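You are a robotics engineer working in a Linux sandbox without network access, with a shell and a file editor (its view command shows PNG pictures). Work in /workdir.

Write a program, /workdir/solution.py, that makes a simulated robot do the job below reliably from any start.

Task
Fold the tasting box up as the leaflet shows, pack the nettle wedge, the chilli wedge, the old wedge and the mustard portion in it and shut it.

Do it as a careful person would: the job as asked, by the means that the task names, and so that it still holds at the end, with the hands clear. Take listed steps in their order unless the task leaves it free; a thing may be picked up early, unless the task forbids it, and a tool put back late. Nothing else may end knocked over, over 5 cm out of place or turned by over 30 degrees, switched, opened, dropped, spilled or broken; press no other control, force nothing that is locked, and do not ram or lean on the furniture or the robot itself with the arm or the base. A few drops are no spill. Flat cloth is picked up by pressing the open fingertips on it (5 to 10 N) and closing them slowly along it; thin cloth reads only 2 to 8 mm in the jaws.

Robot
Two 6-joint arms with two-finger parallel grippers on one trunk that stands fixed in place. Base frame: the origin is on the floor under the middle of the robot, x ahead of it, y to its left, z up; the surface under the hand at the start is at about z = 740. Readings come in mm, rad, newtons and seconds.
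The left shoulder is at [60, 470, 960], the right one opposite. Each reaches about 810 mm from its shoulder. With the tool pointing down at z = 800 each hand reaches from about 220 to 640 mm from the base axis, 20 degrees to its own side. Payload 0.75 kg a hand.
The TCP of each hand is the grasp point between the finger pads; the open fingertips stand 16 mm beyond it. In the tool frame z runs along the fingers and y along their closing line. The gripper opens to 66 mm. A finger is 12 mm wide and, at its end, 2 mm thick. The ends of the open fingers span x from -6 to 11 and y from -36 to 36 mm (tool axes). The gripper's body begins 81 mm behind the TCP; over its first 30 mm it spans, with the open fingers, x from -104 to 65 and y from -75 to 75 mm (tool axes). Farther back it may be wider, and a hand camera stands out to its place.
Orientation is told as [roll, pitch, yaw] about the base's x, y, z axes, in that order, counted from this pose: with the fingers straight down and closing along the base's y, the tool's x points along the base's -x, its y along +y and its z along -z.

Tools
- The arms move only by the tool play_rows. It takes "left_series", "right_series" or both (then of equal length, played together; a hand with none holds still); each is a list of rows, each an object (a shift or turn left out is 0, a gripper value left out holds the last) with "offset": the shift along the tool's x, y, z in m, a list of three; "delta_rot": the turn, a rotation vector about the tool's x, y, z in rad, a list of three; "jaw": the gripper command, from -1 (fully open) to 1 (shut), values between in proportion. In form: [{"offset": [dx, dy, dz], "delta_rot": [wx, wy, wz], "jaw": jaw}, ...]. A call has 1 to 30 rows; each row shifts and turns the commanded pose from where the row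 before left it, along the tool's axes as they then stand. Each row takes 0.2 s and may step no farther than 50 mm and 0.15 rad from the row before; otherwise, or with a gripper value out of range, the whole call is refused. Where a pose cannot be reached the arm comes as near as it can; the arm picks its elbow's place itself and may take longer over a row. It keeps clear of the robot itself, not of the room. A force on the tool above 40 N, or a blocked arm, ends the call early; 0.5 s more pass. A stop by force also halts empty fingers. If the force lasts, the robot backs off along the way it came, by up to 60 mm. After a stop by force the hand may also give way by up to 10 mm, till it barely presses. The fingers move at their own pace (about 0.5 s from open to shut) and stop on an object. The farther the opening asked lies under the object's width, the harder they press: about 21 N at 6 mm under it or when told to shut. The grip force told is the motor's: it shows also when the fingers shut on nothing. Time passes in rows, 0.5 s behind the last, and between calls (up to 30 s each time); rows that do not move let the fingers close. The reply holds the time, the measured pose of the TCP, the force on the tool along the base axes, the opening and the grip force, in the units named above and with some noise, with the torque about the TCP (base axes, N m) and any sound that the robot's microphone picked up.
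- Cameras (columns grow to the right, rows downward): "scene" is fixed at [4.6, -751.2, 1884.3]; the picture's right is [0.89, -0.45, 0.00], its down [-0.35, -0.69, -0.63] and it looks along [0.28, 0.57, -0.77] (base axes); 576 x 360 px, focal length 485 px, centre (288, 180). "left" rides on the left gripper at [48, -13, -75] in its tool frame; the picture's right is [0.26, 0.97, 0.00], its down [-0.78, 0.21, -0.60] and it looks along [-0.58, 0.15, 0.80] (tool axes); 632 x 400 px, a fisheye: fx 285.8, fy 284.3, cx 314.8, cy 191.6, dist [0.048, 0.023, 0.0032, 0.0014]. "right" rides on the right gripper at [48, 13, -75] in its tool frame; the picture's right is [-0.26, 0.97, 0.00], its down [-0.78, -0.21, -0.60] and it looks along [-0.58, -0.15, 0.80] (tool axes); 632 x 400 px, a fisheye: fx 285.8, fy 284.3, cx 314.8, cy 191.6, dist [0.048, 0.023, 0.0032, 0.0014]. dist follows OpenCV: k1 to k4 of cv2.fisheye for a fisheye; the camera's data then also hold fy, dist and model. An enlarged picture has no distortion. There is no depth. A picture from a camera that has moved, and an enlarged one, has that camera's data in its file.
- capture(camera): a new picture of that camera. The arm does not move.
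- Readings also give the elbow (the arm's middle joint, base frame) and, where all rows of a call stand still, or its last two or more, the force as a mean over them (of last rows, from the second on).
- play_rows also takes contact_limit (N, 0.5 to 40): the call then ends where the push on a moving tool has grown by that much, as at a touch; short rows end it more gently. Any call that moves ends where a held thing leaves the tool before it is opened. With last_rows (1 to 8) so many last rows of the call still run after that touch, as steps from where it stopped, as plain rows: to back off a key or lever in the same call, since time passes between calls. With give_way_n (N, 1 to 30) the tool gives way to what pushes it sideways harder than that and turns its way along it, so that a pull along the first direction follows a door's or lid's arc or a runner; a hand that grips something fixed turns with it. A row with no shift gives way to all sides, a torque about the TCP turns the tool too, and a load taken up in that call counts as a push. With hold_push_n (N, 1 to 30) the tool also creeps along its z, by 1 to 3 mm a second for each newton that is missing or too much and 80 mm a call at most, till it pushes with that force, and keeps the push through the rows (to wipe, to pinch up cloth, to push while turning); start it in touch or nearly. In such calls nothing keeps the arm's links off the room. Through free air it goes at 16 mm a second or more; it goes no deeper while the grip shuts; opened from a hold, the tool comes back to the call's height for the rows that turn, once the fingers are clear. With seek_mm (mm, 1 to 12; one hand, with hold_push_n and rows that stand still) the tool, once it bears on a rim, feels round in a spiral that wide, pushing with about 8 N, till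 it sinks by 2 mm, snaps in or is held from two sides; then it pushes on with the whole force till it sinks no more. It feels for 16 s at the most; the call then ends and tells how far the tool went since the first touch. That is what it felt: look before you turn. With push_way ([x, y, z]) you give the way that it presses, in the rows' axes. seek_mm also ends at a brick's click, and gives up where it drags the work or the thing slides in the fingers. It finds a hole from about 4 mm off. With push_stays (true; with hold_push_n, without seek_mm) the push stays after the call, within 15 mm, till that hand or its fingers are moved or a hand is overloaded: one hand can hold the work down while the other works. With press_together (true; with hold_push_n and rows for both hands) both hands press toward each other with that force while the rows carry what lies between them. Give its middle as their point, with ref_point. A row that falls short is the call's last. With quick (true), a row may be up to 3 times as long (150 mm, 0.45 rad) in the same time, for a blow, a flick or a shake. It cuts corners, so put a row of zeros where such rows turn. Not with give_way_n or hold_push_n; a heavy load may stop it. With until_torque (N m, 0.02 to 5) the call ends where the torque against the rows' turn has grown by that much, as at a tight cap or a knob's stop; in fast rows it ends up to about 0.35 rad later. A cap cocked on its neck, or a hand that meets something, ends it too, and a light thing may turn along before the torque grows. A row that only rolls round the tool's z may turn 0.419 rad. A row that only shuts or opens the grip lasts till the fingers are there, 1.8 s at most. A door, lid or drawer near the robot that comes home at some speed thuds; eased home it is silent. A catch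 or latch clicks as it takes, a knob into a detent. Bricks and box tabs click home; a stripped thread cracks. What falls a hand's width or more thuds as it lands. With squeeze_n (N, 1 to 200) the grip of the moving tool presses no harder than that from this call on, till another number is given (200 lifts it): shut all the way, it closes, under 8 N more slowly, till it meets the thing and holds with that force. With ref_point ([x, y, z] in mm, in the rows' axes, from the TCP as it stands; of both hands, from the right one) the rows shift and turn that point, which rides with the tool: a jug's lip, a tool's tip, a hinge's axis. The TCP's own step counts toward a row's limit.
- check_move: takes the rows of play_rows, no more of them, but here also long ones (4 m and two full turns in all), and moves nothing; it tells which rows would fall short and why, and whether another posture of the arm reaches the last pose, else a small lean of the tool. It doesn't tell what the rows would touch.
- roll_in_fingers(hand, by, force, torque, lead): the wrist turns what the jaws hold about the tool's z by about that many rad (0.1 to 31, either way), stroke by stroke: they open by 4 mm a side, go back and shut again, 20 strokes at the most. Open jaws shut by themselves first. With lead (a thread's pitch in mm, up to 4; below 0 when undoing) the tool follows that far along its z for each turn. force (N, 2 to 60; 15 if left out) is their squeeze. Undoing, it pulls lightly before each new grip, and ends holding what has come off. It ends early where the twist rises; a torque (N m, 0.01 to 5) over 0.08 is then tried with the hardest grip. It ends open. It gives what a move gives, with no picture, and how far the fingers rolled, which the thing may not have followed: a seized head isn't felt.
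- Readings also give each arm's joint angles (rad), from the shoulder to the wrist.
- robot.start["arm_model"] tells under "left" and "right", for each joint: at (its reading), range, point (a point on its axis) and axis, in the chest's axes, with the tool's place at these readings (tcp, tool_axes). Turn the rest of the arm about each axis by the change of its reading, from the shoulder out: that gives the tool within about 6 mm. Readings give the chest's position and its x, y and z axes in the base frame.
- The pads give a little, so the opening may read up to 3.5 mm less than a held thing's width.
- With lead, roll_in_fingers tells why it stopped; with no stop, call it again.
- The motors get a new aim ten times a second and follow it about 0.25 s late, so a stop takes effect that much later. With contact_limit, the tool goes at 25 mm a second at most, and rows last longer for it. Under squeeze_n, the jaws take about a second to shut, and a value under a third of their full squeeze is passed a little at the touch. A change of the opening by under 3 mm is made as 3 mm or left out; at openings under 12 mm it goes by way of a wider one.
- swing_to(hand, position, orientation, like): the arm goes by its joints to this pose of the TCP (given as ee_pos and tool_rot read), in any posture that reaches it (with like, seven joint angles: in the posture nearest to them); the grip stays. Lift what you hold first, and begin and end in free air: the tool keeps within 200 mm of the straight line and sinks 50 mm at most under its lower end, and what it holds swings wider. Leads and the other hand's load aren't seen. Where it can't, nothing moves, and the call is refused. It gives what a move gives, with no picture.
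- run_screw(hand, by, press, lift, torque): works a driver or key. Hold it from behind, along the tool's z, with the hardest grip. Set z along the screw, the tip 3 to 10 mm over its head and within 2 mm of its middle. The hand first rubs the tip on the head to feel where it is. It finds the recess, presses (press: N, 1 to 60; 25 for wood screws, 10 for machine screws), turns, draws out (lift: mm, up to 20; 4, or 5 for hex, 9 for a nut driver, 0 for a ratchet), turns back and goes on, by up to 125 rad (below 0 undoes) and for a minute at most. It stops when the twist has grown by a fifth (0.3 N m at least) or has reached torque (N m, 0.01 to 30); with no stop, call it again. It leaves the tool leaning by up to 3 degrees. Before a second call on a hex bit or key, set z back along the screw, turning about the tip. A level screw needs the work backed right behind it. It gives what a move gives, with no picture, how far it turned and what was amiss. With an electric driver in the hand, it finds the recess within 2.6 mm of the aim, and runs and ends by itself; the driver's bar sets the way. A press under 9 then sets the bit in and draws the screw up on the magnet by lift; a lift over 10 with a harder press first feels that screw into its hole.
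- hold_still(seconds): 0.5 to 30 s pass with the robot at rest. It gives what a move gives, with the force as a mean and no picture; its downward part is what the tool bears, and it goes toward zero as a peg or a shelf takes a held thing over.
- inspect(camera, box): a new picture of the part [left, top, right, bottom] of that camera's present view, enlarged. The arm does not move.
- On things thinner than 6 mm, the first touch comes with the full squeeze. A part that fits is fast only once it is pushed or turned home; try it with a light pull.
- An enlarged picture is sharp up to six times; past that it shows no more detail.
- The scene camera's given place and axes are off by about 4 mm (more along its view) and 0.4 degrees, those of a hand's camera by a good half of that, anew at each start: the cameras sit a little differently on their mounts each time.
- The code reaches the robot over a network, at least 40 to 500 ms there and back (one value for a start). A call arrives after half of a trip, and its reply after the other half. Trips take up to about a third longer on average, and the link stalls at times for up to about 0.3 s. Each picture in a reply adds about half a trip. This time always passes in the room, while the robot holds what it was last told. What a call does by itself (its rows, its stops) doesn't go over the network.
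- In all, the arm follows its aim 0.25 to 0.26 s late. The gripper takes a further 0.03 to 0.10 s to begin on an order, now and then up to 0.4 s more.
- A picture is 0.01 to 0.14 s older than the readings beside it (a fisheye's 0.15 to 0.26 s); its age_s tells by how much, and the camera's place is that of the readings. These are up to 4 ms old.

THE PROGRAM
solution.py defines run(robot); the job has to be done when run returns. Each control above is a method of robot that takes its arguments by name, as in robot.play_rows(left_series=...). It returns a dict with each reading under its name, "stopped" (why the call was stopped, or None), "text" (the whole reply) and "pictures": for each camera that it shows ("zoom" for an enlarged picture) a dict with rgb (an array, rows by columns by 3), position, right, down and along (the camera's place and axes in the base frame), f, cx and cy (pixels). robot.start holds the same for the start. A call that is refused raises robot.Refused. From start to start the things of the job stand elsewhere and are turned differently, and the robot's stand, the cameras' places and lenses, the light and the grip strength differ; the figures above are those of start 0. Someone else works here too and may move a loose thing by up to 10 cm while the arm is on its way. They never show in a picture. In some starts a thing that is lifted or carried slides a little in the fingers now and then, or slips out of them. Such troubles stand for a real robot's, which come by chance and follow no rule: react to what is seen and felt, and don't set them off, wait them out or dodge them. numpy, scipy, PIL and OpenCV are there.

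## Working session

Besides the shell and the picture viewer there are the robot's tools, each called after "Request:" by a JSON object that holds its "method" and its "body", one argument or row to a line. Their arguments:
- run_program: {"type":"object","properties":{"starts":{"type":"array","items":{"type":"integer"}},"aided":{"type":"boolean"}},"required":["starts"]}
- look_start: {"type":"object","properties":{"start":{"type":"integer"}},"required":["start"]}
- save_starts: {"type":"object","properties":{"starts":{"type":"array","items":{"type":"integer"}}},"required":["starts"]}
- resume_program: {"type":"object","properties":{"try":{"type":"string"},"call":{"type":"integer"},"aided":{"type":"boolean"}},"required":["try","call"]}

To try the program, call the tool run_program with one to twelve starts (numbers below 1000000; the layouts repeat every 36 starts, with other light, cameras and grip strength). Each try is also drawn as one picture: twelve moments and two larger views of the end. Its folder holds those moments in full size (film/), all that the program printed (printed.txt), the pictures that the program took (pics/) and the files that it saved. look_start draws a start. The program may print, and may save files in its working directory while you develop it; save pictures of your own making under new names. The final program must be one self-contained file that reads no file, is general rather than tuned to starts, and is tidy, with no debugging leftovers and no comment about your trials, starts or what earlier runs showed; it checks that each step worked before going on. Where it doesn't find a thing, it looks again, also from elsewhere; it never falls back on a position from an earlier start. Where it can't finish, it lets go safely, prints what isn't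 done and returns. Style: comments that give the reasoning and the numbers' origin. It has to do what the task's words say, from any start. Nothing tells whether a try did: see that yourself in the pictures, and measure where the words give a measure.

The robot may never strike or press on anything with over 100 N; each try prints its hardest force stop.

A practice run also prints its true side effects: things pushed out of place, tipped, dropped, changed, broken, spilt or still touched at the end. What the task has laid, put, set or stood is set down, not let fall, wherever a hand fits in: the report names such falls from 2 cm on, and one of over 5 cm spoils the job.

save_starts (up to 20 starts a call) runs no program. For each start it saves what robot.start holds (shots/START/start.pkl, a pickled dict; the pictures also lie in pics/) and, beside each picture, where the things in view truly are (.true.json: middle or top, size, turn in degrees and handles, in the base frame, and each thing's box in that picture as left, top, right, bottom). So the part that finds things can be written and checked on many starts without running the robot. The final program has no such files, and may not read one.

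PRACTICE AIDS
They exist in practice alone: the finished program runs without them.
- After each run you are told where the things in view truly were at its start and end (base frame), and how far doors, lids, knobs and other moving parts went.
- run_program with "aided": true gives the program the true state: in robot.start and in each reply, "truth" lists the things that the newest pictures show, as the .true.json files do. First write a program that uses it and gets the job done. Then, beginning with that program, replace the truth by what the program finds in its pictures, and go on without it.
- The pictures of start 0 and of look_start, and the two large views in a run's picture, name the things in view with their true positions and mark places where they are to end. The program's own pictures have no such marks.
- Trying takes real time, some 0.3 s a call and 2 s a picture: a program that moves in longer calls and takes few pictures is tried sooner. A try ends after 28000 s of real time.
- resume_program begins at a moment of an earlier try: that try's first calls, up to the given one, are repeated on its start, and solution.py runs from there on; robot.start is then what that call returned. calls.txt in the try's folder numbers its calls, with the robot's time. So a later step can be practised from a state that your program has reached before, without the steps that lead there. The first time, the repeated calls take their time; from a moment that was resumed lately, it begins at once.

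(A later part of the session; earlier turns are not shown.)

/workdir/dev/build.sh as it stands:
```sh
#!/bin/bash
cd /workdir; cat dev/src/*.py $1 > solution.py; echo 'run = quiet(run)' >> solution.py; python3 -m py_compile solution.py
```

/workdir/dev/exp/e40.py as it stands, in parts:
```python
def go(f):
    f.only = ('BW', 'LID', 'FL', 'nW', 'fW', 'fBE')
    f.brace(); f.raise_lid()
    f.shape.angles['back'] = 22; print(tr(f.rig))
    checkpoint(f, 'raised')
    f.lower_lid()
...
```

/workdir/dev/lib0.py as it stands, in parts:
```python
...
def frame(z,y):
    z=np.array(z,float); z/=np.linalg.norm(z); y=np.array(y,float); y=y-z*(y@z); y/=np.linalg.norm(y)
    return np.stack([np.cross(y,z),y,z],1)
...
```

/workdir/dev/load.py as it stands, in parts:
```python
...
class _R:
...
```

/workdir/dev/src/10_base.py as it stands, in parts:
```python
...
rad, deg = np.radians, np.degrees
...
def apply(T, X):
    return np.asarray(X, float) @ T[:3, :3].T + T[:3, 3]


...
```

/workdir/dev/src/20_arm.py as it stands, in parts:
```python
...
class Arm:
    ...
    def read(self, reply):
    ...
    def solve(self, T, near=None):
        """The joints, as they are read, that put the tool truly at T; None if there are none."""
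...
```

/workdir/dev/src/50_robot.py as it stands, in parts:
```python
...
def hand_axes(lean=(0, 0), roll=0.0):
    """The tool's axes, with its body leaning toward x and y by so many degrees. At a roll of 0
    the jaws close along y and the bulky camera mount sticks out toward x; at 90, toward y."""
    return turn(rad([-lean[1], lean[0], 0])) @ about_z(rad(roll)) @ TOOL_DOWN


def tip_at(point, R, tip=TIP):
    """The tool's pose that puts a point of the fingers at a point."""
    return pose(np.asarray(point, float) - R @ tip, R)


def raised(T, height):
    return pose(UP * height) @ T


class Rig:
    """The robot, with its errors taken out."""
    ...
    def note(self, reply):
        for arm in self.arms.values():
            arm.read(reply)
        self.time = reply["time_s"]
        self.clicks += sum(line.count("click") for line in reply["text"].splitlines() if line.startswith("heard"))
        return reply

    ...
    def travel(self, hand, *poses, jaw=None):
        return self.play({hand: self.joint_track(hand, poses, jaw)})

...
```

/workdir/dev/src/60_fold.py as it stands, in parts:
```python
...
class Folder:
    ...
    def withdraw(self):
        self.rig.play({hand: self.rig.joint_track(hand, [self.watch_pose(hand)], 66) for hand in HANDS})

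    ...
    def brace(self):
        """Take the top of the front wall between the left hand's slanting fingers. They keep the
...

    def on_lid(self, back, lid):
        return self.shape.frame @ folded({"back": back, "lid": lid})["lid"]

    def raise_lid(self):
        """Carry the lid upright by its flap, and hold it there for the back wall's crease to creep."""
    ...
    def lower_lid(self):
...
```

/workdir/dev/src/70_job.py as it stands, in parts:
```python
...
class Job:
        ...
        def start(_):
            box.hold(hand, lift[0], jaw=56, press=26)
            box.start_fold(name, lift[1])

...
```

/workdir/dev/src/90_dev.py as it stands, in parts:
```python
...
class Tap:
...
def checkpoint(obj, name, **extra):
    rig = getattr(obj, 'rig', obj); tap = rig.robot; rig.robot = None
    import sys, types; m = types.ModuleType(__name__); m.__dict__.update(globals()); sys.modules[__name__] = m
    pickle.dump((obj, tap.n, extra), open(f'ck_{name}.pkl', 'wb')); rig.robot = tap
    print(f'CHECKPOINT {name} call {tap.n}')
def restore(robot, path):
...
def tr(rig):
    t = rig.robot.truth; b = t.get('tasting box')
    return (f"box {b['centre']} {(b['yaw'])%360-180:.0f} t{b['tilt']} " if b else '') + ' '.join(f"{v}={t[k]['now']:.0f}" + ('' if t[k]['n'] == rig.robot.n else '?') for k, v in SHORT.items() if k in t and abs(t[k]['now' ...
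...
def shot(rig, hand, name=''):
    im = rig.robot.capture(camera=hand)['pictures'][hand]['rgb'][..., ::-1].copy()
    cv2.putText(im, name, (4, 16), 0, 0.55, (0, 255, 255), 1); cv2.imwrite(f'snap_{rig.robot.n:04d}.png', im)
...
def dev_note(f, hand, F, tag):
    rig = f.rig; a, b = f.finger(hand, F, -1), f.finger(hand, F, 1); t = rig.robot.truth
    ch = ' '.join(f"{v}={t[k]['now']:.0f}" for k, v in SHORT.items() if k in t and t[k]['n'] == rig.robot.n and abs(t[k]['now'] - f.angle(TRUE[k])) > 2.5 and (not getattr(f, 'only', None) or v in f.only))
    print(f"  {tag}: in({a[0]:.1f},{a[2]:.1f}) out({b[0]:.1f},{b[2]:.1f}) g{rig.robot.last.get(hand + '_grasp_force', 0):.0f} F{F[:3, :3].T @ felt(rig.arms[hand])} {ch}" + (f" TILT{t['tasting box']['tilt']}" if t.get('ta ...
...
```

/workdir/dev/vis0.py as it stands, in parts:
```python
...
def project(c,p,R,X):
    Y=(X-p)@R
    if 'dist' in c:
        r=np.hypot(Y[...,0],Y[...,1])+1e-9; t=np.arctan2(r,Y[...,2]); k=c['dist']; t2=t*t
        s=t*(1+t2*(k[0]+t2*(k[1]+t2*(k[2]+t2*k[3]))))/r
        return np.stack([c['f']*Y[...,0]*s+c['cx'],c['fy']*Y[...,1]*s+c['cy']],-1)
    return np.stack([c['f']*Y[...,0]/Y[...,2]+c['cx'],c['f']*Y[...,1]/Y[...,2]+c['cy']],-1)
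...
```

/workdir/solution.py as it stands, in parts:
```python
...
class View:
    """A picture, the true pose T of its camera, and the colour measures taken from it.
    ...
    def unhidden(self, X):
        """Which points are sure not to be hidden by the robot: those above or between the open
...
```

```bash
cd /workdir; cat dev/src/65_pack.py dev/src/45_items.py
```

```text
# ---------------------------------------------------------------------------------------------
# Packing
# ---------------------------------------------------------------------------------------------

# The wedges lie on the tray's diagonals, their points 6 mm from the middle: that leaves room for
# the fingers on both sides of each, and 7 mm for the lid's wings along the walls.
SLOTS = {name: vec(60 * np.cos(rad(angle)), 60 * np.sin(rad(angle)), rad(angle))
         for name, angle in zip(PORTIONS, (45, 135, -45, -135))}
SQUEEZE = 4.5            # N; soft food dents from 7 N on, and the first touch overshoots a little


def outlines(shape, standing=False):
    """The panels as they are seen from above: all, or only those that stand up."""
    corners = [apply(move, np.vstack([PANELS[name].corners + UP * z for z in (0, CARD)]))
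               for name, move in shape.moves().items()]
    return [X for X in corners if not standing or X[:, 2].max() > TABLE + 10]


def clearance(X, others):
    """How far, seen from above, the hull of some points lies from the hulls of others."""
    def hull(X):
        corners = cv2.convexHull(X[:, :2].astype(np.float32))[:, 0]
        return corners, unit((np.roll(corners, -1, 0) - corners)[:, ::-1] * (1, -1))

    def apart(A, B):
        return ((B[0] @ A[1].T).min(0) - (A[0] * A[1]).sum(1)).max()

    mine = hull(np.asarray(X))
    return min((max(apart(mine, other), apart(other, mine)) for other in map(hull, others)), default=np.inf)


def fingers(T, opening):
    """The two fingers' ends, as far up as a wall reaches; each flares by 20 degrees."""
    return [apply(T, [(x, side * (opening / 2 + y), -25) for x in (-14, 20) for y in (0, 16)]) for side in (1, -1)]


class Packer:
    """Finds the portions, and carries them aside or into the box."""

    def __init__(self, folder):
        self.folder, self.rig = folder, folder.rig
        self.places = {}            # where each portion was last seen or put
        self.views = []             # the last survey of the table

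    def ground(self, place):
        return TABLE + CARD * (clearance(footprint("", place), outlines(self.folder.shape)) < 0)

    def hand_for(self, name, place):
        """The hand on a place's side; in the middle, the one that brings the portion."""
        return HANDS[int(place[1] < 0 if abs(place[1]) > 90 else SLOTS[name][1] < 0)]

    def obstacles(self, name):
        return outlines(self.folder.shape, True) + [footprint(*item) for item in self.places.items() if item[0] != name]

    def survey(self):
        """Look over the whole table; gives all that may be a portion, the surest first."""
        rig, self.views, found = self.rig, [], []
        for pitch in (0, 16, 32):
            rig.play({hand: rig.joint_track(hand, [tip_at((330, 380 * arm.side, 1120), hand_axes((-pitch, 0)))], 66)
                      for hand, arm in rig.arms.items()})
            self.views += rig.look(*HANDS)
        rig.rest()
        self.views.append(rig.overview())
        for view in self.views:
            found += portions_in(view, (500, 0), (300, 650))
            found += portions_in(view, apply(self.folder.shape.frame, -120 * V)[:2], (130, 250), TABLE + CARD)
        return sorted(found, key=lambda match: -match[0])

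    def glance(self, hand, name, place, span):
        """How well a hand's camera shows a portion near a place, and where."""
        view, = self.rig.look(hand)
        found = portions_in(view, place[:2], span, self.ground(place))
        log('   look', name, place[:2], [(round(float(s), 2), n[:3], np.round(p * (1, 1, 57.3)).tolist()) for s, n, p in found])
        return next(((score, seen) for score, kind, seen in found if kind == name), (0, None))

    def look_at(self, name, place):
        """Look for a portion from close by, twice if it is not where it was; True if it is found."""
        for _ in range(2):
            hand = self.hand_for(name, place)
            arm, point = self.rig.arms[hand], vec(*place[:2], TABLE + 110)
            out = unit((point - arm.shoulder) * (1, 1, 0))
            R = about_z(np.arctan2(out[1], out[0])) @ hand_axes((-12, 0))
            poses = [tip_at(point - back * out, R) for back in range(50, 200, 10)]
            self.rig.make_way(hand)
            self.rig.travel(hand, next((T for T in poses if arm.solve(T) is not None), poses[-1]), jaw=66)
            score, seen = self.glance(hand, name, place, 125)
            if seen is None:
                return False
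            if score > 0.45 and np.linalg.norm((seen - place)[:2]) < 40:
                self.places[name] = seen
                return True
            place = seen
        return False

    def locate(self, name):
        """Where a portion is right now."""
        if name in self.places and self.look_at(name, self.places[name]):
            return self.places[name]
        for _ in range(2):
            tried = []
            for _, kind, place in self.survey():
                if kind == name and len(tried) < 4 and all(np.linalg.norm((place - p)[:2]) > 40 for p in tried):
                    tried.append(place)
                    if self.look_at(name, place):
                        return self.places[name]
        raise Trouble(f"the {name} is not to be found")

    def grips(self, name, tilt):
        """The poses that grip a portion 7 mm above its foot and the openings that there is room
        for, the roomiest first."""
        place, wedge, obstacles = self.places[name], "wedge" in name, self.obstacles(name)
        out = unit((vec(*place[:2], 0) - self.rig.arms[self.hand_for(name, place)].shoulder) * (1, 1, 0))
        grips = []
        for flip in rad([0, 180] if wedge else np.arange(0, 360, 30)):
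            R = turn(np.cross(out, UP) * rad(tilt)) @ about_z(place[2] + flip) @ TOOL_DOWN
            # Of a leaning hand's open fingers, the lower one has to stay off the table.
            height = max(7, 3 + 33 * abs(R[2, 1])) + self.ground(place) - TABLE
            # The pads meet a wedge with their edges, so their middles lie 8 mm short of its centre of mass.
            T = tip_at(apply(flat(*place), (-8 * wedge, 0, height)), R)
            for opening in (66, 56, 48) if wedge else (66, 60):
                if min(clearance(X, obstacles) for X in fingers(T, opening)) > 0:
                    # The camera mount keeps off the robot's platform, and off the leaflet behind the box.
                    x, y, _ = apply(T, (-118, 0, -95))
                    grips.append((min(x - 180, np.hypot(x - 750, y) - 250, 150) + opening - 10 * T[0, 0], T, opening))
                    break
        return [grip[1:] for grip in sorted(grips, key=lambda grip: -grip[0])]

    def way_for(self, name, goals, tilts):
        """A grip and its opening, one of the goals and the pose that sets the portion down there."""
        place, obstacles = self.places[name], self.obstacles(name)
        arm = self.rig.arms[self.hand_for(name, place)]
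        for tilt in tilts:
            grips = self.grips(name, tilt)
            for goal in goals:
                for grip, opening in grips:
                    drop = pose(UP * (self.ground(goal) - self.ground(place))) @ flat(*goal) @ inverse(flat(*place)) @ grip
                    if (all(arm.solve(pose(UP * up) @ T) is not None for T in (grip, drop) for up in (-5, 80))
                            and min(clearance(X, obstacles) for X in fingers(drop, width_of(name) + 12)) > 0):
                        return grip, opening, goal, drop
        return None

    def take(self, hand, name, grip, opening):
        """Grip a portion, after a last look from just above it; False if it is not there any more."""
        rig, place = self.rig, self.places[name]
        rig.travel(hand, raised(grip, 85), jaw=66)
        rig.go(hand, raised(grip, 55), step=20)
        rig.settle(hand)
        _, seen = self.glance(hand, name, place, 25)
        if seen is None or np.linalg.norm((seen - place)[:2]) > 7 or np.cos(seen[2] - place[2]) < 0.99 - 2 * ("wedge" not in name):
            return False
        rig.go(hand, raised(grip, 26), jaw=opening, step=15)
        rig.settle(hand)
        rig.go(hand, grip, step=10)
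        rig.go(hand, *[(grip, 0, NONE)] * 10, squeeze_n=SQUEEZE)
        log(f'   grip {rig.arms[hand].width} g{rig.robot.last[hand + "_grasp_force"]}', dev_item(rig, name, hand))
        return abs(rig.arms[hand].width - width_of(name)) < 9

    def carry(self, name, grip, opening, goal, drop):
        """Pick a portion up and set it down; False if it was missed or slipped out."""
        rig, hand = self.rig, self.hand_for(name, self.places[name])
        arm, obstacles, done = rig.arms[hand], self.obstacles(name), False
        # The hand draws back from the leaflet before it turns, and turns the way that its wrist can.
        start = pose((min(0, 500 - grip[0, 3]), 0, 0)) @ grip
        joints = arm.solve(drop) - arm.solve(start)
        roll = joints[0] - joints[5]
        roll += (np.arctan2(*(drop @ inverse(grip))[1::-1, 0]) - roll + np.pi) % (2 * np.pi) - np.pi
        way = [between(grip, start, s) for s in np.arange(0, 1, 20 / (gap(grip, start)[0] + 1e-6))]
        way += [pose(start[:3, 3] + s * (drop - start)[:3, 3], about_z(s * roll) @ grip[:3, :3])
                for s in np.linspace(0, 1, int(gap(start, drop)[0] / 20) + 4)]
        # The portion is carried just above the others, and only rises over the walls near its way.
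        heights = [max([HIGH + 9] + [X[:, 2].max() - TABLE + 13 for X in obstacles
                               if clearance(footprint("", T[:3, 3]), [X]) < 55]) for T in way]
        if self.take(hand, name, grip, opening):
            try:
                rig.go(hand, *map(raised, way, heights), step=25, carrying=True)
                log(f'   carried {arm.width}', dev_item(rig, name, hand))
                rig.go(hand, raised(drop, 30), step=15, carrying=True)
                rig.settle(hand)
                rig.go(hand, raised(drop, 6), *[raised(drop, -1)] * 2, step=6, carrying=True)
                done = arm.width > width_of(name) - 14
            except Stopped as why:
                log('   lost', why)
            self.places[name] = goal if done else arm.tip() * (1, 1, 0)
        T, wide = arm.tool(arm.aim), width_of(name) + 12 if done else opening
        rig.go(hand, *[(T, wide, NONE)] * 5, (raised(T, TABLE + 115 - T[2, 3]), wide, NONE), step=15, squeeze_n=200)
        log('   put', dev_item(rig, name, hand))
        return done

    def bare(self, place, radius):
        """Whether the last survey showed table all round a place, or else a portion."""
        points = apply(flat(*place), ring(rad(np.arange(0, 360, 15)), radius, 0))
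        seen = np.any([view.sample(view.green, view.project(points)) > 0.65 for view in self.views], 0)
        known = np.any([np.linalg.norm(points[:, :2] - p[:2], axis=1) < 65 for p in self.places.values()], 0)
        return (seen | known).mean() > 0.85

    def set_aside(self, name, taken):
        """Move a portion to the nearest place within easy reach that is clear of some outlines."""
        place = self.places[name]
        side = self.rig.arms[self.hand_for(name, place)].side
        others = [p for other, p in self.places.items() if other != name]
        spots = [vec(x, y * side, yaw) for x in range(350, 571, 20) for y in range(370, 481, 20) for yaw in (0, np.pi)]
        spots = [spot for spot in spots if all(np.linalg.norm((spot - p)[:2]) > 115 for p in others)
                 and self.bare(spot, 55) and clearance(footprint(name, spot), taken) > 33]
        spots.sort(key=lambda spot: np.linalg.norm((spot - place)[:2]) - 30 * np.cos(spot[2] - place[2]))
        way = self.way_for(name, spots[:24], range(0, 33, 4))
        if way is None:
            raise Trouble(f"the {name} cannot be moved")
        self.carry(name, *way)

    def clear(self, taken):
        """Take the portions out of the outlines that the box and the hands are going to need."""
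        self.places = {name: place for _, name, place in self.survey()[::-1]}
        for name in PORTIONS:
            for _ in range(6):
                if clearance(footprint(name, self.locate(name)), taken) > 22:
                    break
                self.set_aside(name, taken)
            else:
                raise Trouble(f"the {name} is still in the way")
        self.rig.rest()

    def slots(self, name):
        """The free places in the tray: the portion's own slot, the others', and then any."""
        shape, others = self.folder.shape, [footprint(*item) for item in self.places.items() if item[0] != name]
        anywhere = sorted((vec(u, v, yaw) for u in range(-54, 55, 12) for v in range(-54, 55, 12)
                           for yaw in rad(np.arange(0, 360, 45))), key=lambda p: np.linalg.norm((p - SLOTS[name])[:2]))
        slots = [np.r_[apply(shape.frame, slot * (1, 1, 0))[:2], shape.place[2] + slot[2]]
                 for slot in [SLOTS[name], *SLOTS.values(), *anywhere] if np.abs(footprint(name, slot)[:, :2]).max() < 80]
        return [slot for slot in slots if clearance(footprint(name, slot), others) > 3]

    def is_packed(self, name):
        """Whether a portion lies inside the tray, and clear of where the wings come down (85.6 mm)."""
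        return np.abs(apply(inverse(self.folder.shape.frame), footprint(name, self.places[name]))[:, :2]).max() < 84

    def pack(self, name):
        """A portion that has slipped into the tray is picked up again, and set down properly."""
        set_down = False
        for _ in range(8):
            self.folder.see()
            self.locate(name)
            if set_down and self.is_packed(name):
                return
            way = self.way_for(name, self.slots(name), [0])
            if way is None:
                self.set_aside(name, outlines(self.folder.shape))
            set_down = way is not None and self.carry(name, *way)
        raise Trouble(f"the {name} would not go into the box")


# ---------------------------------------------------------------------------------------------
# Finding the portions in pictures
# ---------------------------------------------------------------------------------------------
# A wedge is a sector 83 mm long and 53 mm wide, the mustard a tub of 53 mm; all are 24 mm high.
# A portion's frame has its origin under its centre of mass, and x toward a wedge's rind.

PORTIONS = ("nettle wedge", "chilli wedge", "old wedge", "mustard portion")
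HIGH = 24.0
APEX = 54.0              # from a wedge's point to its centre of mass


def ring(angles, radius, height, x=0):
    return np.stack([x + radius * np.cos(angles), radius * np.sin(angles), np.full(len(angles), height)], 1)


WEDGE = np.vstack([np.vstack([(-APEX, 0, z), ring(rad(np.linspace(-18.6, 18.6, 5)), radius, z, -APEX)])
                   for radius, z in ((81, HIGH), (83, HIGH - 4), (83, 0))])
TUB = np.vstack([ring(rad(np.arange(0, 360, 15)), radius, z) for radius, z in ((26.5, HIGH), (22, 0))])


def silhouette(solid, yaw, eye, spacing):
    """The outline of a solid as it is seen from the eye, on the plane of its top: evenly spaced
    points, and which of 24 ways their normals point."""
    X = solid @ about_z(yaw).T
    X = eye + (X - eye) * ((eye[2] - HIGH) / (eye[2] - X[:, 2:]))
    hull = cv2.convexHull(X[:, :2].astype(np.float32))[:, 0].astype(float)
    edges = np.roll(hull, -1, 0) - hull
    ends = np.r_[0, np.cumsum(np.linalg.norm(edges, axis=1))]
    s = np.arange(spacing / 2, ends[-1], spacing)
    i = np.searchsorted(ends, s) - 1
    ways = np.round(np.arctan2(-edges[i, 0], edges[i, 1]) / rad(15)).astype(int) % 24
    return hull[i] + unit(edges[i]) * (s - ends[i])[:, None], ways


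class Plan:
    """A view laid onto the plane of the portions' tops, within `span` mm of a place, with maps
    of how sharp an edge faces each of 24 ways and has bare table or card beyond it."""

    MARGIN = 110         # the longest way from a wedge's middle to its outline in a slanting view

    def __init__(self, view, centre, span, cell, ground):
        self.view, self.cell, self.pad = view, cell, int(self.MARGIN / cell)
        self.top = ground + HIGH
        self.x, self.y = (c + cell * np.arange(-int(s / cell) - self.pad, int(s / cell) + self.pad + 1)
                          for c, s in zip(centre, np.broadcast_to(span, 2)))
        X = np.stack(np.broadcast_arrays(self.x[:, None], self.y, self.top), -1)
        px = view.project(X)
        shows = view.unhidden(X.reshape(-1, 3)).reshape(X.shape[:2]) | (view.mount is None)
        # Shadows and glare change the light softly, and the hue hardly at all.
        layers = [view.sample(image, px) for image in (view.hue[..., 0], view.hue[..., 1], 0.4 * view.light)]
        bare = shows & ((view.sample(view.green, px) > 0.5) | (view.sample(view.card, px) > 0.65) & (ground > TABLE))
        blur = max(1.0, np.linalg.norm(view.T[:3, 3] - X[len(X) // 2, X.shape[1] // 2]) / view.lens["f"] / cell * 0.6)
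        slopes = np.nan_to_num(np.gradient(cv2.GaussianBlur(np.stack(layers, -1), (0, 0), blur), axis=(0, 1)))
        self.edges = []
        for way in rad(np.arange(0, 360, 15)):
            n = vec(np.cos(way), np.sin(way))
            across, along = (np.linalg.norm(np.tensordot(d, slopes, 1), axis=-1) for d in (n, n[::-1] * (1, -1)))
            beyond = np.roll(bare, -np.round(n * (2 * blur + 3 / cell)).astype(int), (0, 1))
            sharp = np.maximum(across - along, 0) * blur
            self.edges.append((sharp / (sharp + 0.025) * beyond).astype(np.float32))

    def best(self, solid, yaws, rows, columns):
        """The best score and place of a solid with its middle in the given ranges of cells."""
        eye = self.view.T[:3, 3] - (self.x[sum(rows) // 2], self.y[sum(columns) // 2], self.top - HIGH)
        best = (0.0, None)
        for yaw in yaws:
            points, ways = silhouette(solid, yaw, eye, 2.5 * self.cell)
            cells = np.clip(np.round(points / self.cell).astype(int), -self.pad, self.pad)
            score = sum(self.edges[way][rows[0] + i:rows[1] + i, columns[0] + j:columns[1] + j]
                        for (i, j), way in zip(cells, ways)) / len(ways)
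            i, j = np.unravel_index(score.argmax(), score.shape)
            if score[i, j] > best[0]:
                best = (score[i, j], vec(self.x[rows[0] + i], self.y[columns[0] + j], yaw))
        return best

    def tiles(self, size):
        """The area in parts so small that a solid looks alike all over each."""
        cuts = [np.linspace(self.pad, len(a) - self.pad, int((len(a) - 2 * self.pad) * self.cell / size) + 2).astype(int)
                for a in (self.x, self.y)]
        return [(rows, columns) for rows in zip(cuts[0], cuts[0][1:]) for columns in zip(cuts[1], cuts[1][1:])]


def kind_of(view, solid, place, ground):
    """Which portion a matched outline is, by the colour of its top beside the label; or None."""
    spots = (ring(rad(np.arange(0, 360, 15)), 21, HIGH) if solid is TUB else
             np.array([(x, y * (x + APEX), HIGH) for x in np.arange(-36, -17, 3.0) for y in (-0.15, 0, 0.15)]))
    px = view.project(apply(flat(*place), spots) + UP * (ground - TABLE))
    red, blue, light = (np.median(np.nan_to_num(view.sample(image, px)))
                        for image in (view.hue[..., 0], view.hue[..., 1], view.light - view.table_light))
    if solid is TUB:
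        return "mustard portion" if red > -0.12 and red - blue > 0.3 else None
    if red > 0.25:
        return "chilli wedge"
    if red < -0.15:
        return "nettle wedge"
    return "old wedge" if red - blue < 0.25 and light > -0.3 else None


def portions_in(view, centre, span, ground=TABLE):
    """The portions within `span` mm of a place, as (score, name, place), the surest first.

    A portion in full view scores 0.55 to 0.9; edges that only happen to fit score up to 0.4.
    """
    plan, found = Plan(view, centre, span, 2.5, ground), []
    rough = [(*plan.best(solid, yaws, *tile), solid) for tile in plan.tiles(50)
             for solid, yaws in ((WEDGE, rad(np.arange(0, 360, 8))), (TUB, [0]))]
    for score, place, solid in sorted(rough, key=lambda match: -match[0]):
        if score < 0.36 or any(np.linalg.norm(place[:2] - other[:2]) < 35 for _, _, other in found):
            continue
        plan = Plan(view, place[:2], 6, 1.0, ground)
        turns = rad(np.arange(-9, 10, 1.5)) if solid is WEDGE else np.zeros(1)
        fine, place = plan.best(solid, place[2] + turns, *plan.tiles(50)[0])
        if fine > 0.3:
            found.append(((score + fine) / 2, kind_of(view, solid, place, ground), place))
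    return [match for match in found if match[1]]


def footprint(name, place):
    return apply(flat(*place), WEDGE if "wedge" in name else TUB)


def width_of(name):
    """What the jaws read on a portion (mm)."""
    return 34 if "wedge" in name else 50
```

```bash
cd /workdir
python3 - <<'E'
import re
p='dev/src/60_fold.py'; s=open(p).read()
s=s.replace('''    def on_lid(self, back, lid):''','''    def tuck_ear(self, s):
        """Push a back ear just past square. One that stands out by 10 degrees jams the back wall."""
        R = self.shape.frame[:3, :3] @ hand_axes((0, -25))
        outside, inside = (tip_at(apply(self.shape.frame, (45 * s, v, 30)), R) for v in (-118, -89))
        self.rig.travel("right", raised(outside, 70), jaw=0)
        self.rig.go("right", outside, step=20)
        self.rig.go("right", inside, inside, step=8)
        dev_note(self, "right", self.shape.frame, 'tuck')
        self.rig.go("right", outside, raised(outside, 70), step=20)

    def on_lid(self, back, lid):''')
open(p,'w').write(s)
E
cat > dev/exp/e42.py <<'E'
def run(robot):
    job, ex = restore(robot, '/workdir/runs/076_start21/ck_back.pkl'); rig = job.rig; box = job.box
    box.only = ('BW', 'LID', 'FL', 'nW', 'fW', 'fBE', 'nBE')
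    box.brace()
    for s in (1, -1): box.tuck_ear(s)
    checkpoint(job, 'tucked')
    box.raise_lid()
    checkpoint(job, 'raised')
    box.shape.angles['back'] = 22
    box.lower_lid()
    box.withdraw()
    for k in range(3):
        rig.note(rig.robot.hold_still(seconds=10)); shot(rig, 'left', 'end'); print(rig.time, tr(rig)[24:])
E
dev/build.sh dev/exp/e42.py; cat dev/exp/e40.py | head -20
```

```text
def go(f):
    f.only = ('BW', 'LID', 'FL', 'nW', 'fW', 'fBE')
    f.brace(); f.raise_lid()
    f.shape.angles['back'] = 22; print(tr(f.rig))
    checkpoint(f, 'raised')
    f.lower_lid()
def run(robot):
    p, ex = restore(robot, '/workdir/runs/074_start12/ck_back.pkl'); f = p.folder; rig = f.rig; rig.mute = True
    go(f); f.withdraw()
    for k in range(3):
        rig.note(rig.robot.hold_still(seconds=15)); shot(rig, 'left', 'end'); print(rig.time, {k: v['now'] for k, v in rig.robot.truth.items() if k in ('lid', 'back wall', 'lid flap')}, tr(rig))
```

Request:
{"method": "resume_program", "body": {
  "try": "076_start21",
  "call": 721,
  "aided": true
}}

```text
start 21: the program ran to its end; ended at 1594 s after 60 calls; force stops 0; side effects: none; picture: runs/077_start21/film.png
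truly, at the start (base frame, mm): tasting box middle [406.0, 74.0, 741.0], turned 153.0 degrees; nettle wedge middle [477.0, 370.0, 752.0], turned 145.0 degrees; tasting box inside top [405.0, 73.0, 743.0], turned 153.0 degrees; chilli wedge middle [322.0, 412.0, 752.0], turned -116.0 degrees; old wedge middle [557.0, -402.0, 752.0], turned 85.0 degrees; mustard portion middle [464.0, -352.0, 752.0], turned 117.0 degrees; tasting box right front ear middle [355.0, 237.0, 741.0], turned to -0.0 degrees (shut 90.0, open 0.0); tasting box right side middle [300.0, 127.0, 741.0], turned to 0.0 degrees (shut 90.0, open 0.0); tasting box front wall middle [461.0, 185.0, 741.0], turned to -0.0 degrees (shut 90.0, open 0.0); tasting box wall top middle [475.0, 211.0, 741.0], turned to -0.0 degrees (shut 90.0, open 0.0); tasting box inner wall middle [488.0, 238.0, 741.0], turned to -0.0 degrees (shut 90.0, open 0.0); tasting box lid middle [298.0, -141.0, 741.0], turned to 0.0 degrees (shut 90.0, open 0.0); tasting box back wall middle [351.0, -36.0, 741.0], turned to -0.0 degrees (shut 90.0, open 0.0); tasting box right lid wing middle [200.0, -96.0, 741.0], turned to 0.0 degrees (shut 90.0, open 0.0); tasting box right back ear middle [246.0, 18.0, 741.0], turned to 0.0 degrees (shut 90.0, open 0.0); tasting box left lid wing middle [393.0, -193.0, 741.0], turned to 0.0 degrees (shut 90.0, open 0.0)
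truly, at the end (base frame, mm): tasting box middle [381.0, 27.0, 741.0], turned 179.0 degrees; nettle wedge middle [416.0, 64.0, 755.0], turned 43.0 degrees; tasting box inside top [381.0, 25.0, 743.0], turned 179.0 degrees; chilli wedge middle [347.0, 65.0, 755.0], turned 135.0 degrees; old wedge middle [426.0, 23.0, 755.0], turned 0.0 degrees; mustard portion middle [344.0, 11.0, 755.0], turned -32.0 degrees; tasting box lid flap middle [380.0, -78.0, 946.0], turned to 72.1 degrees (shut 90.0, open 0.0); tasting box lid middle [379.0, -109.0, 851.0], turned to 76.2 degrees (shut 90.0, open 0.0); tasting box right lid wing middle [294.0, -87.0, 852.0], turned to 93.7 degrees (shut 90.0, open 0.0); tasting box left lid wing middle [466.0, -89.0, 852.0], turned to 92.6 degrees (shut 90.0, open 0.0); tasting box wall top middle [382.0, 120.0, 795.0], turned to 86.7 degrees (shut 90.0, open 0.0); tasting box inner wall middle [382.0, 117.0, 769.0], turned to 92.5 degrees (shut 90.0, open 0.0); tasting box front wall middle [382.0, 124.0, 768.0], turned to 89.5 degrees (shut 90.0, open 0.0); tasting box right side middle [289.0, 28.0, 768.0], turned to 89.0 degrees (shut 90.0, open 0.0); tasting box back wall middle [380.0, -95.0, 751.0], turned to 20.1 degrees (shut 90.0, open 0.0); tasting box left side middle [473.0, 26.0, 768.0], turned to 89.0 degrees (shut 90.0, open 0.0)
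truly, parts that move: tasting box right front ear turns from 90 (shut) to 0 (open) degrees: -0 at the start, -45.7 to 154.2 on the way, 89.6 at the end; tasting box right side turns from 90 (shut) to 0 (open) degrees: 0 at the start, 0 to 151.1 on the way, 89 at the end; tasting box front wall turns from 90 (shut) to 0 (open) degrees: -0 at the start, -0 to 90.5 on the way, 89.5 at the end; tasting box wall top turns from 90 (shut) to 0 (open) degrees: -0 at the start, -0.1 to 98.1 on the way, 86.7 at the end; tasting box inner wall turns from 90 (shut) to 0 (open) degrees: -0 at the start, -1.4 to 100.1 on the way, 92.5 at the end; tasting box lid turns from 90 (shut) to 0 (open) degrees: 0 at the start, 0 to 122.7 on the way, 76.2 at the end; tasting box back wall turns from 90 (shut) to 0 (open) degrees: -0 at the start, -0.2 to 20.1 on the way, 20.1 at the end; tasting box right lid wing turns from 90 (shut) to 0 (open) degrees: 0 at the start, 0 to 157.6 on the way, 93.7 at the end
1593.4  -1 t0 nS=89 fS=89? nFE=90 fFE=90 nBE=81? fBE=172? FW=90 WT=87 IW=92 LID=76 nW=94 fW=93 FL=72
```

```bash
cd /workdir; cat runs/077_start21/log.txt | cut -c1-180; ls runs | tail -3
```

```text
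  brace: in(-8.0,52.8) out(5.3,39.7) g3 F[ -5.3  -3.2 -11.6] fBE=87
  tuck: in(44.8,29.8) out(44.8,29.8) g26 F[ 0.1  0.4 -0.1] fBE=98
  tuck: in(-45.3,29.2) out(-45.3,29.2) g26 F[-2.4 -4.1  4.2] nBE=102 fBE=87
CHECKPOINT tucked call 736
  lifted: in(222.6,84.0) out(224.8,84.1) g14 F[2.  2.  0.4] LID=8 FL=73
  lifted: in(203.2,128.9) out(205.3,129.3) g14 F[0.4 0.8 1.1] LID=13 FL=69 TILT2
  lifted: in(171.9,169.6) out(174.0,170.2) g14 F[0.1 0.4 0.1] LID=22 FL=63 TILT2
  lifted: in(132.0,200.3) out(134.0,201.2) g15 F[ 1.1 -1.   2.1] LID=36 FL=56 TILT2
  lifted: in(88.6,223.1) out(90.5,224.3) g14 F[ 0.  -0.6  2.2] LID=48 FL=50 TILT3
  lifted: in(40.3,236.7) out(42.0,238.1) g14 F[-1.   0.3  1.9] LID=60 FL=43 TILT5
  back: in(167.3,168.0) out(169.4,168.7) g14 F[1.1 0.4 0.6] LID=34 FL=60 TILT2
  let go: in(128.5,216.3) out(167.1,227.9) g0 F[ 3.  -2.4  3. ] LID=26 FL=60
CHECKPOINT raised call 748
  up 27: in(177.2,97.3) out(177.2,97.3) g24 F[ 3.3 -3.5  3.3] LID=30 FL=60
   !! call 752 {'r.fbase-flap': 4}
  up 50: in(113.4,155.5) out(113.4,155.5) g25 F[ 3.7 -3.3  3.1] LID=47 FL=60
   !! call 753 {'r.fbase-flap': -8, 'r.rail-flap': -10}
  up 65: in(55.8,159.1) out(55.8,159.1) g24 F[ 1.1 -1.8  1.4] LID=66 FL=60
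   !! call 754 {'r.fbase-flap': -10, 'r.cam-flap': -13}
  up 78: in(12.9,153.6) out(12.9,153.6) g25 F[-0.1 -0.4 -0.1] LID=84 FL=60
   !! call 755 {'r.fbase-flap': -13, 'r.cam-flap': -9}
  up 90: in(-20.1,151.6) out(-20.1,151.6) g24 F[ 0.4 -4.9  1. ] LID=81 FL=60
   !! call 756 {'r.cam-flap': -13, 'r.rail-flap': -11}
  lid 25: in(-34.9,148.0) out(-34.9,148.0) g24 F[-0.2 -5.  -0.1] LID=81 nW=101 fW=101 FL=60
   !! call 757 {'r.rail-lid': -12, 'r.mount-flap': -9}
  lid 35: in(-53.3,140.1) out(-53.3,140.1) g24 F[ 3.5 -6.3  1. ] fBE=150 LID=83 nW=105 fW=107 FL=60
   !! call 759 {'r.mount-flap': -11, 'r.wrist-flap': -17}
  lid 45: in(-68.7,127.3) out(-68.7,127.3) g25 F[ 1.6 -2.7  0.3] fBE=156 LID=91 nW=104 fW=110 FL=60
   !! call 760 {'r.rail-lid': -8, 'r.mount-flap': -11, 'r.wrist-flap': -13}
  lid 55: in(-80.3,113.6) out(-80.3,113.6) g25 F[ 1.9 -2.6  0.5] fBE=161 LID=98 nW=104 fW=110 FL=60
   !! call 761 {'r.rail-lid': -11, 'r.mount-flap': -9}
  lid 62: in(-88.3,103.0) out(-88.3,103.0) g25 F[ 4.1 -3.8  1.5] LID=102 nW=104 fW=107 FL=60
   !! call 762 {'r.rail-lid': -11}
  lid 68: in(-91.9,93.2) out(-91.9,93.2) g24 F[ 1.8 -2.3 -0.3] LID=108 nW=102 fW=103 FL=60
   !! call 764 {'r.rail-flap': -12, 'r.rail-lid': -11}
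  lid 73: in(-95.0,86.0) out(-95.0,86.0) g24 F[ 1.  -1.7 -2. ] LID=111 nW=102 fW=104 FL=60
   !! call 765 {'r.rail-flap': -12, 'r.rail-lid': -9}
  lid 78: in(-96.8,80.7) out(-96.8,80.7) g24 F[-2.3  0.5 -6.1] LID=113 nW=106 fW=108 FL=60
   !! call 766 {'r.rail-flap': -12, 'r.mount-flap': -9}
  lid 82: in(-100.8,79.3) out(-100.8,79.3) g24 F[-3.   1.5 -9.8] LID=111 nW=107 fW=111 FL=60
CHECKPOINT horn call 767
   !! call 768 {'r.wrist-lid': -13}
   call 768 play_rows [] stopped in row 8 (left hand): the held thing left the tool; the commanded pose is now the measured one
  horn out: in(-105.4,76.1) out(-105.4,76.1) g24 F[ 3.3 -0.7 -4.7] fBE=172 LID=120 nW=110 fW=115 FL=60
   !! call 772 {'r.cam-flap': -13, 'r.rail-flap': -12}
  pressed: in(-107.2,70.7) out(-107.2,70.7) g24 F[ -3.8   4.2 -21.9] fBE=172 LID=122 nW=121 fW=125 FL=60
   !! call 774 {'r.rail-flap': -11, 'r.fbase-flap': -13}
  free: in(-101.3,135.4) out(-101.3,135.4) g25 F[ 3.3 -2.2  1.8] LID=105 nW=100 fW=100 FL=60
   !! call 775 {'r.fbase-flap': -4, 'r.fbase-lid': 9}
1571.5  -1 t0 nS=89 fS=89? nFE=90 fFE=90 nBE=81? fBE=172? FW=90 WT=87 IW=92 LID=76 nW=94 fW=93 FL=72
1582.4  -1 t0 nS=89 fS=89? nFE=90 fFE=90 nBE=81? fBE=172? FW=90 WT=87 IW=92 LID=76 nW=94 fW=93 FL=72
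1593.4  -1 t0 nS=89 fS=89? nFE=90 fFE=90 nBE=81? fBE=172? FW=90 WT=87 IW=92 LID=76 nW=94 fW=93 FL=72
076_start21
076_start33
077_start21
```

```bash
cd /workdir; cat runs/076_start33/log.txt | cut -c1-200; ls runs/076_start33/pics | tail -30 | tr '\n' ' '; cat dev/load.py dev/dry.py | head -80; python3 - <<'E'
import pickle, numpy as np
t=pickle.load(open('/workdir/dev/alltruth.pkl','rb'))
print(type(t), list(t)[:3] if isinstance(t,dict) else len(t))
x=t[33]; print(x if not isinstance(x,dict) else {k:v for k,v in list(x.items())[:6]})
E
```

```text
cal 20 [10. 21. 24. 26. 24. 14. 38. 22. 14. 11. 13. 20. 15. 34. 11. 15. 14. 20. 14. 23.] [array([ 0.8, -0.2,  0.3, -2.6,  0.3,  1.3,  1.9,  3.5,  0.4, -0. , -0. ,  0.2,  0.4,  2.4, -3. , -0.1, -0.1, -
   look nettle wedge [613.5 433.5] [(0.62, 'net', [614.0, 435.0, 288.0])]
EXC Trouble('the chilli wedge is not to be found') [('run', 1941), ('prepare', 1712), ('clear', 1631), ('locate', 1522)]
099_left.json 099_left.png 102_left.json 102_left.png 103_right.json 103_right.png 107_left.json 107_left.png 108_right.json 108_right.png 111_left.json 111_left.png 112_right.json 112_right.png 114_scene.json 114_scene.png 118_left.json 118_left.png 119_right.json 119_right.png 122_left.json 122_left.png 123_right.json 123_right.png 126_left.json 126_left.png 127_right.json 127_right.png 130_scene.json 130_scene.png import glob, pickle, sys
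for f in sorted(glob.glob('/workdir/dev/src/*.py')): exec(open(f).read())
class _R:
    start = {}; Refused = Exception
def load_ck(path):
    return restore(_R, path)
"""python3 dev/dry.py dev/exp/eN.py : runs the experiment's motions without the robot"""
import sys
exec(open('/workdir/dev/load.py').read())
LIM = {}
def _dry(self, tracks, **o):
    for h, t in tracks.items():
        a = self.arms[h]
        for s in t:
            r = a.row(*s)
            if np.linalg.norm(r['offset']) > 0.05 or np.linalg.norm(r['delta_rot']) > 0.15: print('ROW TOO LONG call', self.robot.n + 1, h, (np.array(r['offset']) * 1000).round(), (np.array(r['delta_rot']) * 1000).round())
            lo, hi = LIM.get(h, (s[0], s[0])); LIM[h] = (np.minimum(lo, s[0]), np.maximum(hi, s[0]))
        a.q = a.aim; a.width = a.width if a.jaw is None else max(a.jaw, 50 if a.jaw == 0 and getattr(self, 'wide0', 1) else 0)
    self.robot.n += 1; self.time = getattr(self, 'time', 0) + 0.7 + 0.2 * max(map(len, tracks.values()))
    return {'text': '', 'stopped': None}
_play = _dry
Rig.note = lambda s, r: r
Tap.hold_still = lambda s, **k: {}
dev_note = snap = shot = checkpoint = lambda *a, **k: None
AFTER = []
def _see(self, **ranges):
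    self.withdraw()
    for k, (lo, hi) in ranges.items():
        k = k.replace('_', ' '); self.shape.angles[k] = -20 if 'ear' in k and lo < -30 and hi < 50 else 18 if hi < 60 else 88
    self.rig.devB, self.rig.devang = self.shape.frame, self.shape.angles
Folder.see = _see
def fresh(place=(400, 60, 0), angles={}):
    rig = Rig.__new__(Rig); st_ = pickle.load(open('/workdir/shots/33/start.pkl', 'rb')); _R.start = st_; Rig.__init__(rig, Tap(_R))
    for h in HANDS: a = rig.arms[h]; a.q = a.solve(rig.rest_pose(h)); a.restart(a.nominal(a.q), a.q)
    f = Folder(rig, Shape(place, angles)); rig.devB, rig.devang = f.shape.frame, f.shape.angles; return f
_solve = Arm.solve
def solve(self, T, near=None):
    q = _solve(self, T, near)
    if q is None:
        q2 = self.joints_for(T, near); print('   no solution', self.name, np.round(T[:3, 3]), None if q2 is None else np.round(deg(q2)))
    return q
Arm.solve = solve
exec(open(sys.argv[1]).read())
try:
    if len(sys.argv) > 2: exec(sys.argv[2])
    else: run(_R)
finally:
    for h, (lo, hi) in LIM.items(): print(h, np.round(deg(lo)), np.round(deg(hi)))
<class 'dict'> [0, 1, 2]
{'tasting box': {'name': 'tasting box', 'centre': [382.0, 36.0, 741.0], 'size': [183.0, 193.0, 3.0], 'yaw': 179.0, 'tilt': 0, 'foot_top_z': [740.0, 743.0], 'box': [66, -76, 278, 151]}, 'nettle wedge': {'name': 'nettle wedge', 'centre': [610.0, 443.0, 752.0], 'size': [83.0, 53.0, 24.0], 'yaw': -72.0, 'tilt': 0, 'foot_top_z': [740.0, 764.0], 'box': [397, 251, 411, 281]}, 'tasting box inside': {'name': 'tasting box inside', 'top': [381.0, 34.0, 743.0], 'size': [156.0, 156.0], 'yaw': 179.0}, 'chilli wedge': {'name': 'chilli wedge', 'centre': [277.0, 322.0, 752.0], 'size': [83.0, 53.0, 24.0], 'yaw': -84.0, 'tilt': 0, 'foot_top_z': [740.0, 764.0], 'box': [410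, -18, 498, 48]}, 'old wedge': {'name': 'old wedge', 'centre': [648.0, -295.0, 752.0], 'size': [83.0, 53.0, 24.0], 'yaw': 108.0, 'tilt': 0, 'foot_top_z': [740.0, 764.0]}, 'mustard portion': {'name': 'mustard portion', 'centre': [619.0, -426.0, 752.0], 'size': [53.0, 53.0, 24.0], 'yaw': 146.0, 'tilt': 0, 'foot_top_z': [740.0, 763.0], 'box': [-45, 147, -39, 170]}}
```

```bash
cd /workdir; python3 - <<'E'
import cv2, numpy as np
d='runs/076_start33/pics/'
ims=[cv2.resize(cv2.imread(d+n),(632,400)) for n in ('102_left.png','107_left.png','114_scene.png','099_left.png')]
cv2.imwrite('dev/v.png',np.vstack([np.hstack(ims[:2]),np.hstack(ims[2:])]))
import pickle
t=pickle.load(open('dev/alltruth.pkl','rb'))
for n in ('nettle wedge','chilli wedge','old wedge','mustard portion'):
    P=np.array([t[k][n]['centre'][:2] for k in t if n in t[k]]); print(n,len(P),P.min(0),P.max(0), sorted(map(tuple,P.astype(int).tolist()))[:5])
E
cat dev/src/30_vision.py
```

```text
nettle wedge 36 [374. 226.] [682. 498.] [(374, 329), (409, 360), (455, 498), (473, 410), (477, 370)]
chilli wedge 36 [277. 296.] [728. 514.] [(277, 322), (288, 472), (300, 385), (322, 412), (322, 460)]
old wedge 36 [ 317. -557.] [ 676. -240.] [(317, -275), (345, -456), (377, -422), (393, -406), (394, -336)]
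mustard portion 36 [ 281. -524.] [ 697. -253.] [(281, -340), (290, -351), (294, -316), (311, -373), (315, -362)]


# ---------------------------------------------------------------------------------------------
# Pictures
# ---------------------------------------------------------------------------------------------

# Colours are told by log(red / green) and log(blue / green), which shade hardly changes. Each
# picture is balanced so that the table has its usual colour, the mean over many lights.
TABLE_HUE, CARD_HUE = vec(-0.27, -0.20), vec(0.13, -0.28)


def camera_pose(picture):
    R = np.stack([picture["right"], picture["down"], picture["along"]], 1)
    return pose(picture["position"], Rotation.from_matrix(R).as_matrix())


class View:
    """A picture, the true pose T of its camera, and the colour measures taken from it.

    `mount` is the camera's pose on its tool, if it rides on one.
    """

    def __init__(self, picture, T, mount=None):
        self.lens = {k: picture[k] for k in ("f", "fy", "cx", "cy", "dist") if k in picture}
        self.T, self.mount = T, mount
        self.rgb = cv2.GaussianBlur(picture["rgb"].astype(np.float32), (0, 0), 0.7)
        logs = np.log(self.rgb + 4)
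        self.light = logs.mean(2)
        self.hue = logs[..., ::2] - logs[..., 1:2]
        # Where the table has to be, it is the greenest thing of any size.
        hues = np.stack([self.on_table(self.hue[..., k], (300, 600), 560)[2].ravel() for k in (0, 1)], 1)
        lights = self.on_table(self.light, (300, 600), 560)[2].ravel()
        hues, lights = hues[lights > np.log(60)], lights[lights > np.log(60)]
        self.table_light = np.log(120)
        if len(hues) > 50:
            table = hues[:, 0] < np.percentile(hues[:, 0], 5) + 0.1
            cast = np.median(hues[table], 0) - TABLE_HUE
            if cast[0] < 0.22:
                self.hue, self.table_light = self.hue - cast, np.median(lights[table])
        # Red against blue, scaled to 0 on the table and 1 on card; the grey robot reads 0.15.
        self.card = (self.hue - TABLE_HUE) @ (1, -1) / ((CARD_HUE - TABLE_HUE) @ (1, -1))
        # Green against red: 1 on the table, 0 on card and 0.3 on grey.
        self.green = (CARD_HUE[0] - self.hue[..., 0]) / (CARD_HUE[0] - TABLE_HUE[0])

    def project(self, X, T=None):
        T = self.T if T is None else T
        Y = (X - T[:3, 3]) @ T[:3, :3]
        lens = self.lens
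        if lens.get("dist") is not None:
            r = np.hypot(Y[..., 0], Y[..., 1]) + 1e-9
            t = np.arctan2(r, Y[..., 2])
            s = t * np.polyval(np.r_[lens["dist"][::-1], 1], t * t) / r
        else:
            s = 1 / np.maximum(Y[..., 2], 1.0)
        return np.stack([lens["f"] * Y[..., 0] * s + lens["cx"],
                         lens.get("fy", lens["f"]) * Y[..., 1] * s + lens["cy"]], -1)

    def sample(self, image, px):
        """The image's values at pixels; nan outside it."""
        return map_coordinates(image, [px[..., 1] - 0.5, px[..., 0] - 0.5], order=1, cval=np.nan)

    def unhidden(self, X):
        """Which points are sure not to be hidden by the robot: those above or between the open
        fingers, whose lower edges run from x = -8 at the tips back at a slope of 0.36."""
        if self.mount is None:
            return np.zeros(len(X), bool)
        eye, rays = self.mount[:3, 3], (X - self.T[:3, 3]) @ self.T[:3, :3] @ self.mount[:3, :3].T
        edge = vec(1, 0, -0.36)
        reach = (vec(-8, 0, 16) - eye) @ edge / np.minimum(rays @ edge, -1e-6)
        return (rays[:, 0] > -0.36 * rays[:, 2]) | (np.abs(eye[1] + reach * rays[:, 1]) < 29)

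    def on_table(self, image, depth=(100, 900), width=760, cell=4.0):
        """An image laid onto the table's plane: the cells' x and y, and the values."""
        x, y = np.meshgrid(np.arange(*depth, cell), np.arange(-width, width, cell), indexing="ij")
        return x, y, self.sample(image, self.project(np.stack([x, y, np.full_like(x, TABLE)], -1)))
```

View /workdir/dev/v.png

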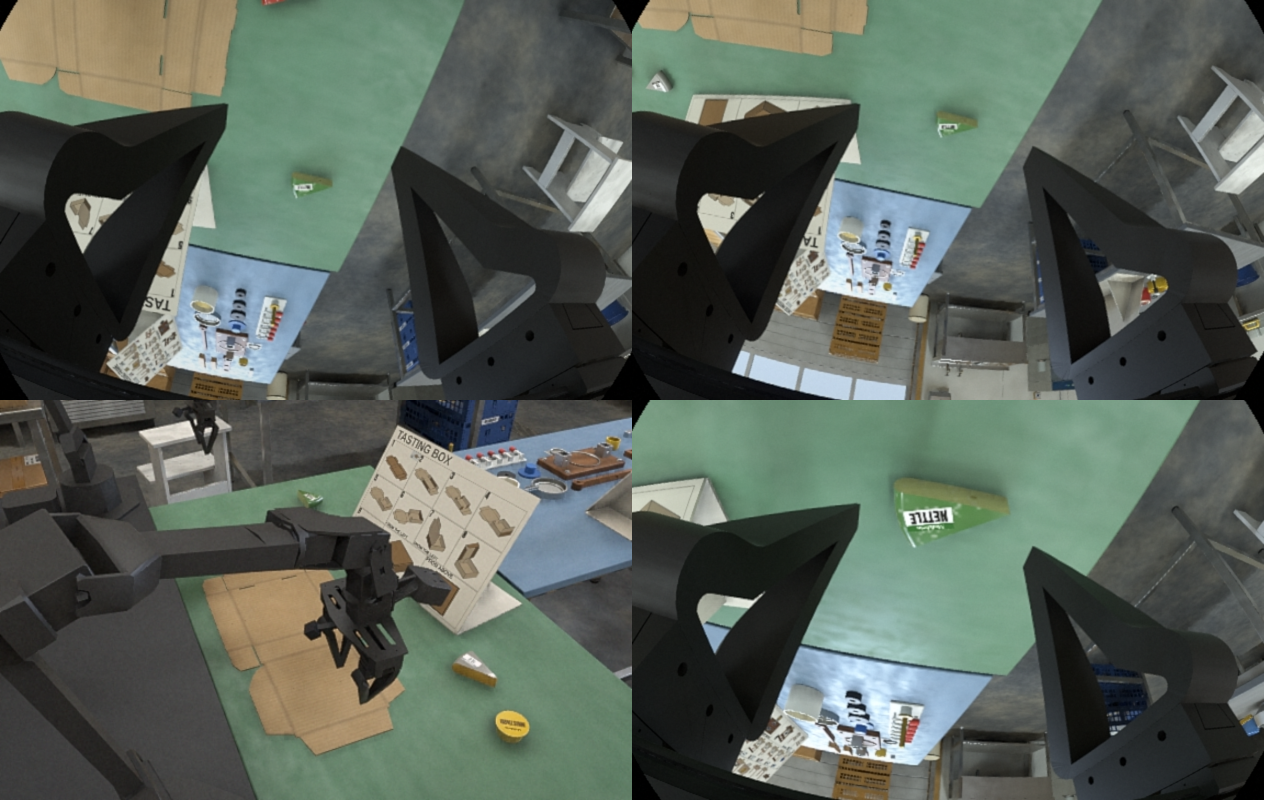

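```bash
cd /workdir; python3 - <<'E'
exec(open('/workdir/dev/load.py').read())
st_ = pickle.load(open('/workdir/shots/33/start.pkl', 'rb')); _R.start = st_
rig = Rig(Tap(_R))
a = rig.arms['left']
pic = st_['pictures']['left']
for x,z,pitch in ((330,1120,0),(330,1040,-15),(330,1020,-22),(300,1040,-15),(300,1000,-22),(280,1050,-10),(300,1060,-18)):
    T = tip_at((x,380,z), hand_axes((-pitch,0))); q = a.solve(T)
    v = View(pic, T@a.mount, a.mount)
    X = np.array([(xx,yy,764) for xx in (190,230,280,450) for yy in (200,380,560)],float)
    px = v.project(X); ok = (px[:,1]>3)&(px[:,1]<397)&(px[:,0]>10)&(px[:,0]<620)&v.unhidden(X)
    print(x,z,pitch,None if q is None else np.round(deg(q)), ok.astype(int))
E
```

```text
330 1120 0 [-18. -12.  89.   0. 103. -18.] [0 0 0 0 0 1 0 1 1 0 1 0]
330 1040 -15 [-15.  -4.  96.  -4. 102. -16.] [0 0 1 0 1 1 1 1 1 0 1 0]
330 1020 -22 [-14.   1.  96.  -5. 104. -15.] [0 1 1 1 1 1 1 1 1 0 1 0]
300 1040 -15 [-17.  -9. 102.  -4. 101. -17.] [0 1 1 1 1 1 1 1 1 0 1 0]
300 1000 -22 [-16.  -3. 106.  -6.  99. -15.] [1 1 1 1 1 1 0 1 0 0 1 0]
280 1050 -10 [-19. -16. 106.  -3.  99. -19.] [0 1 1 1 1 1 1 1 1 0 1 0]
300 1060 -18 [-16.  -7.  97.  -5. 107. -17.] [1 1 1 1 1 1 1 1 1 0 1 0]
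```

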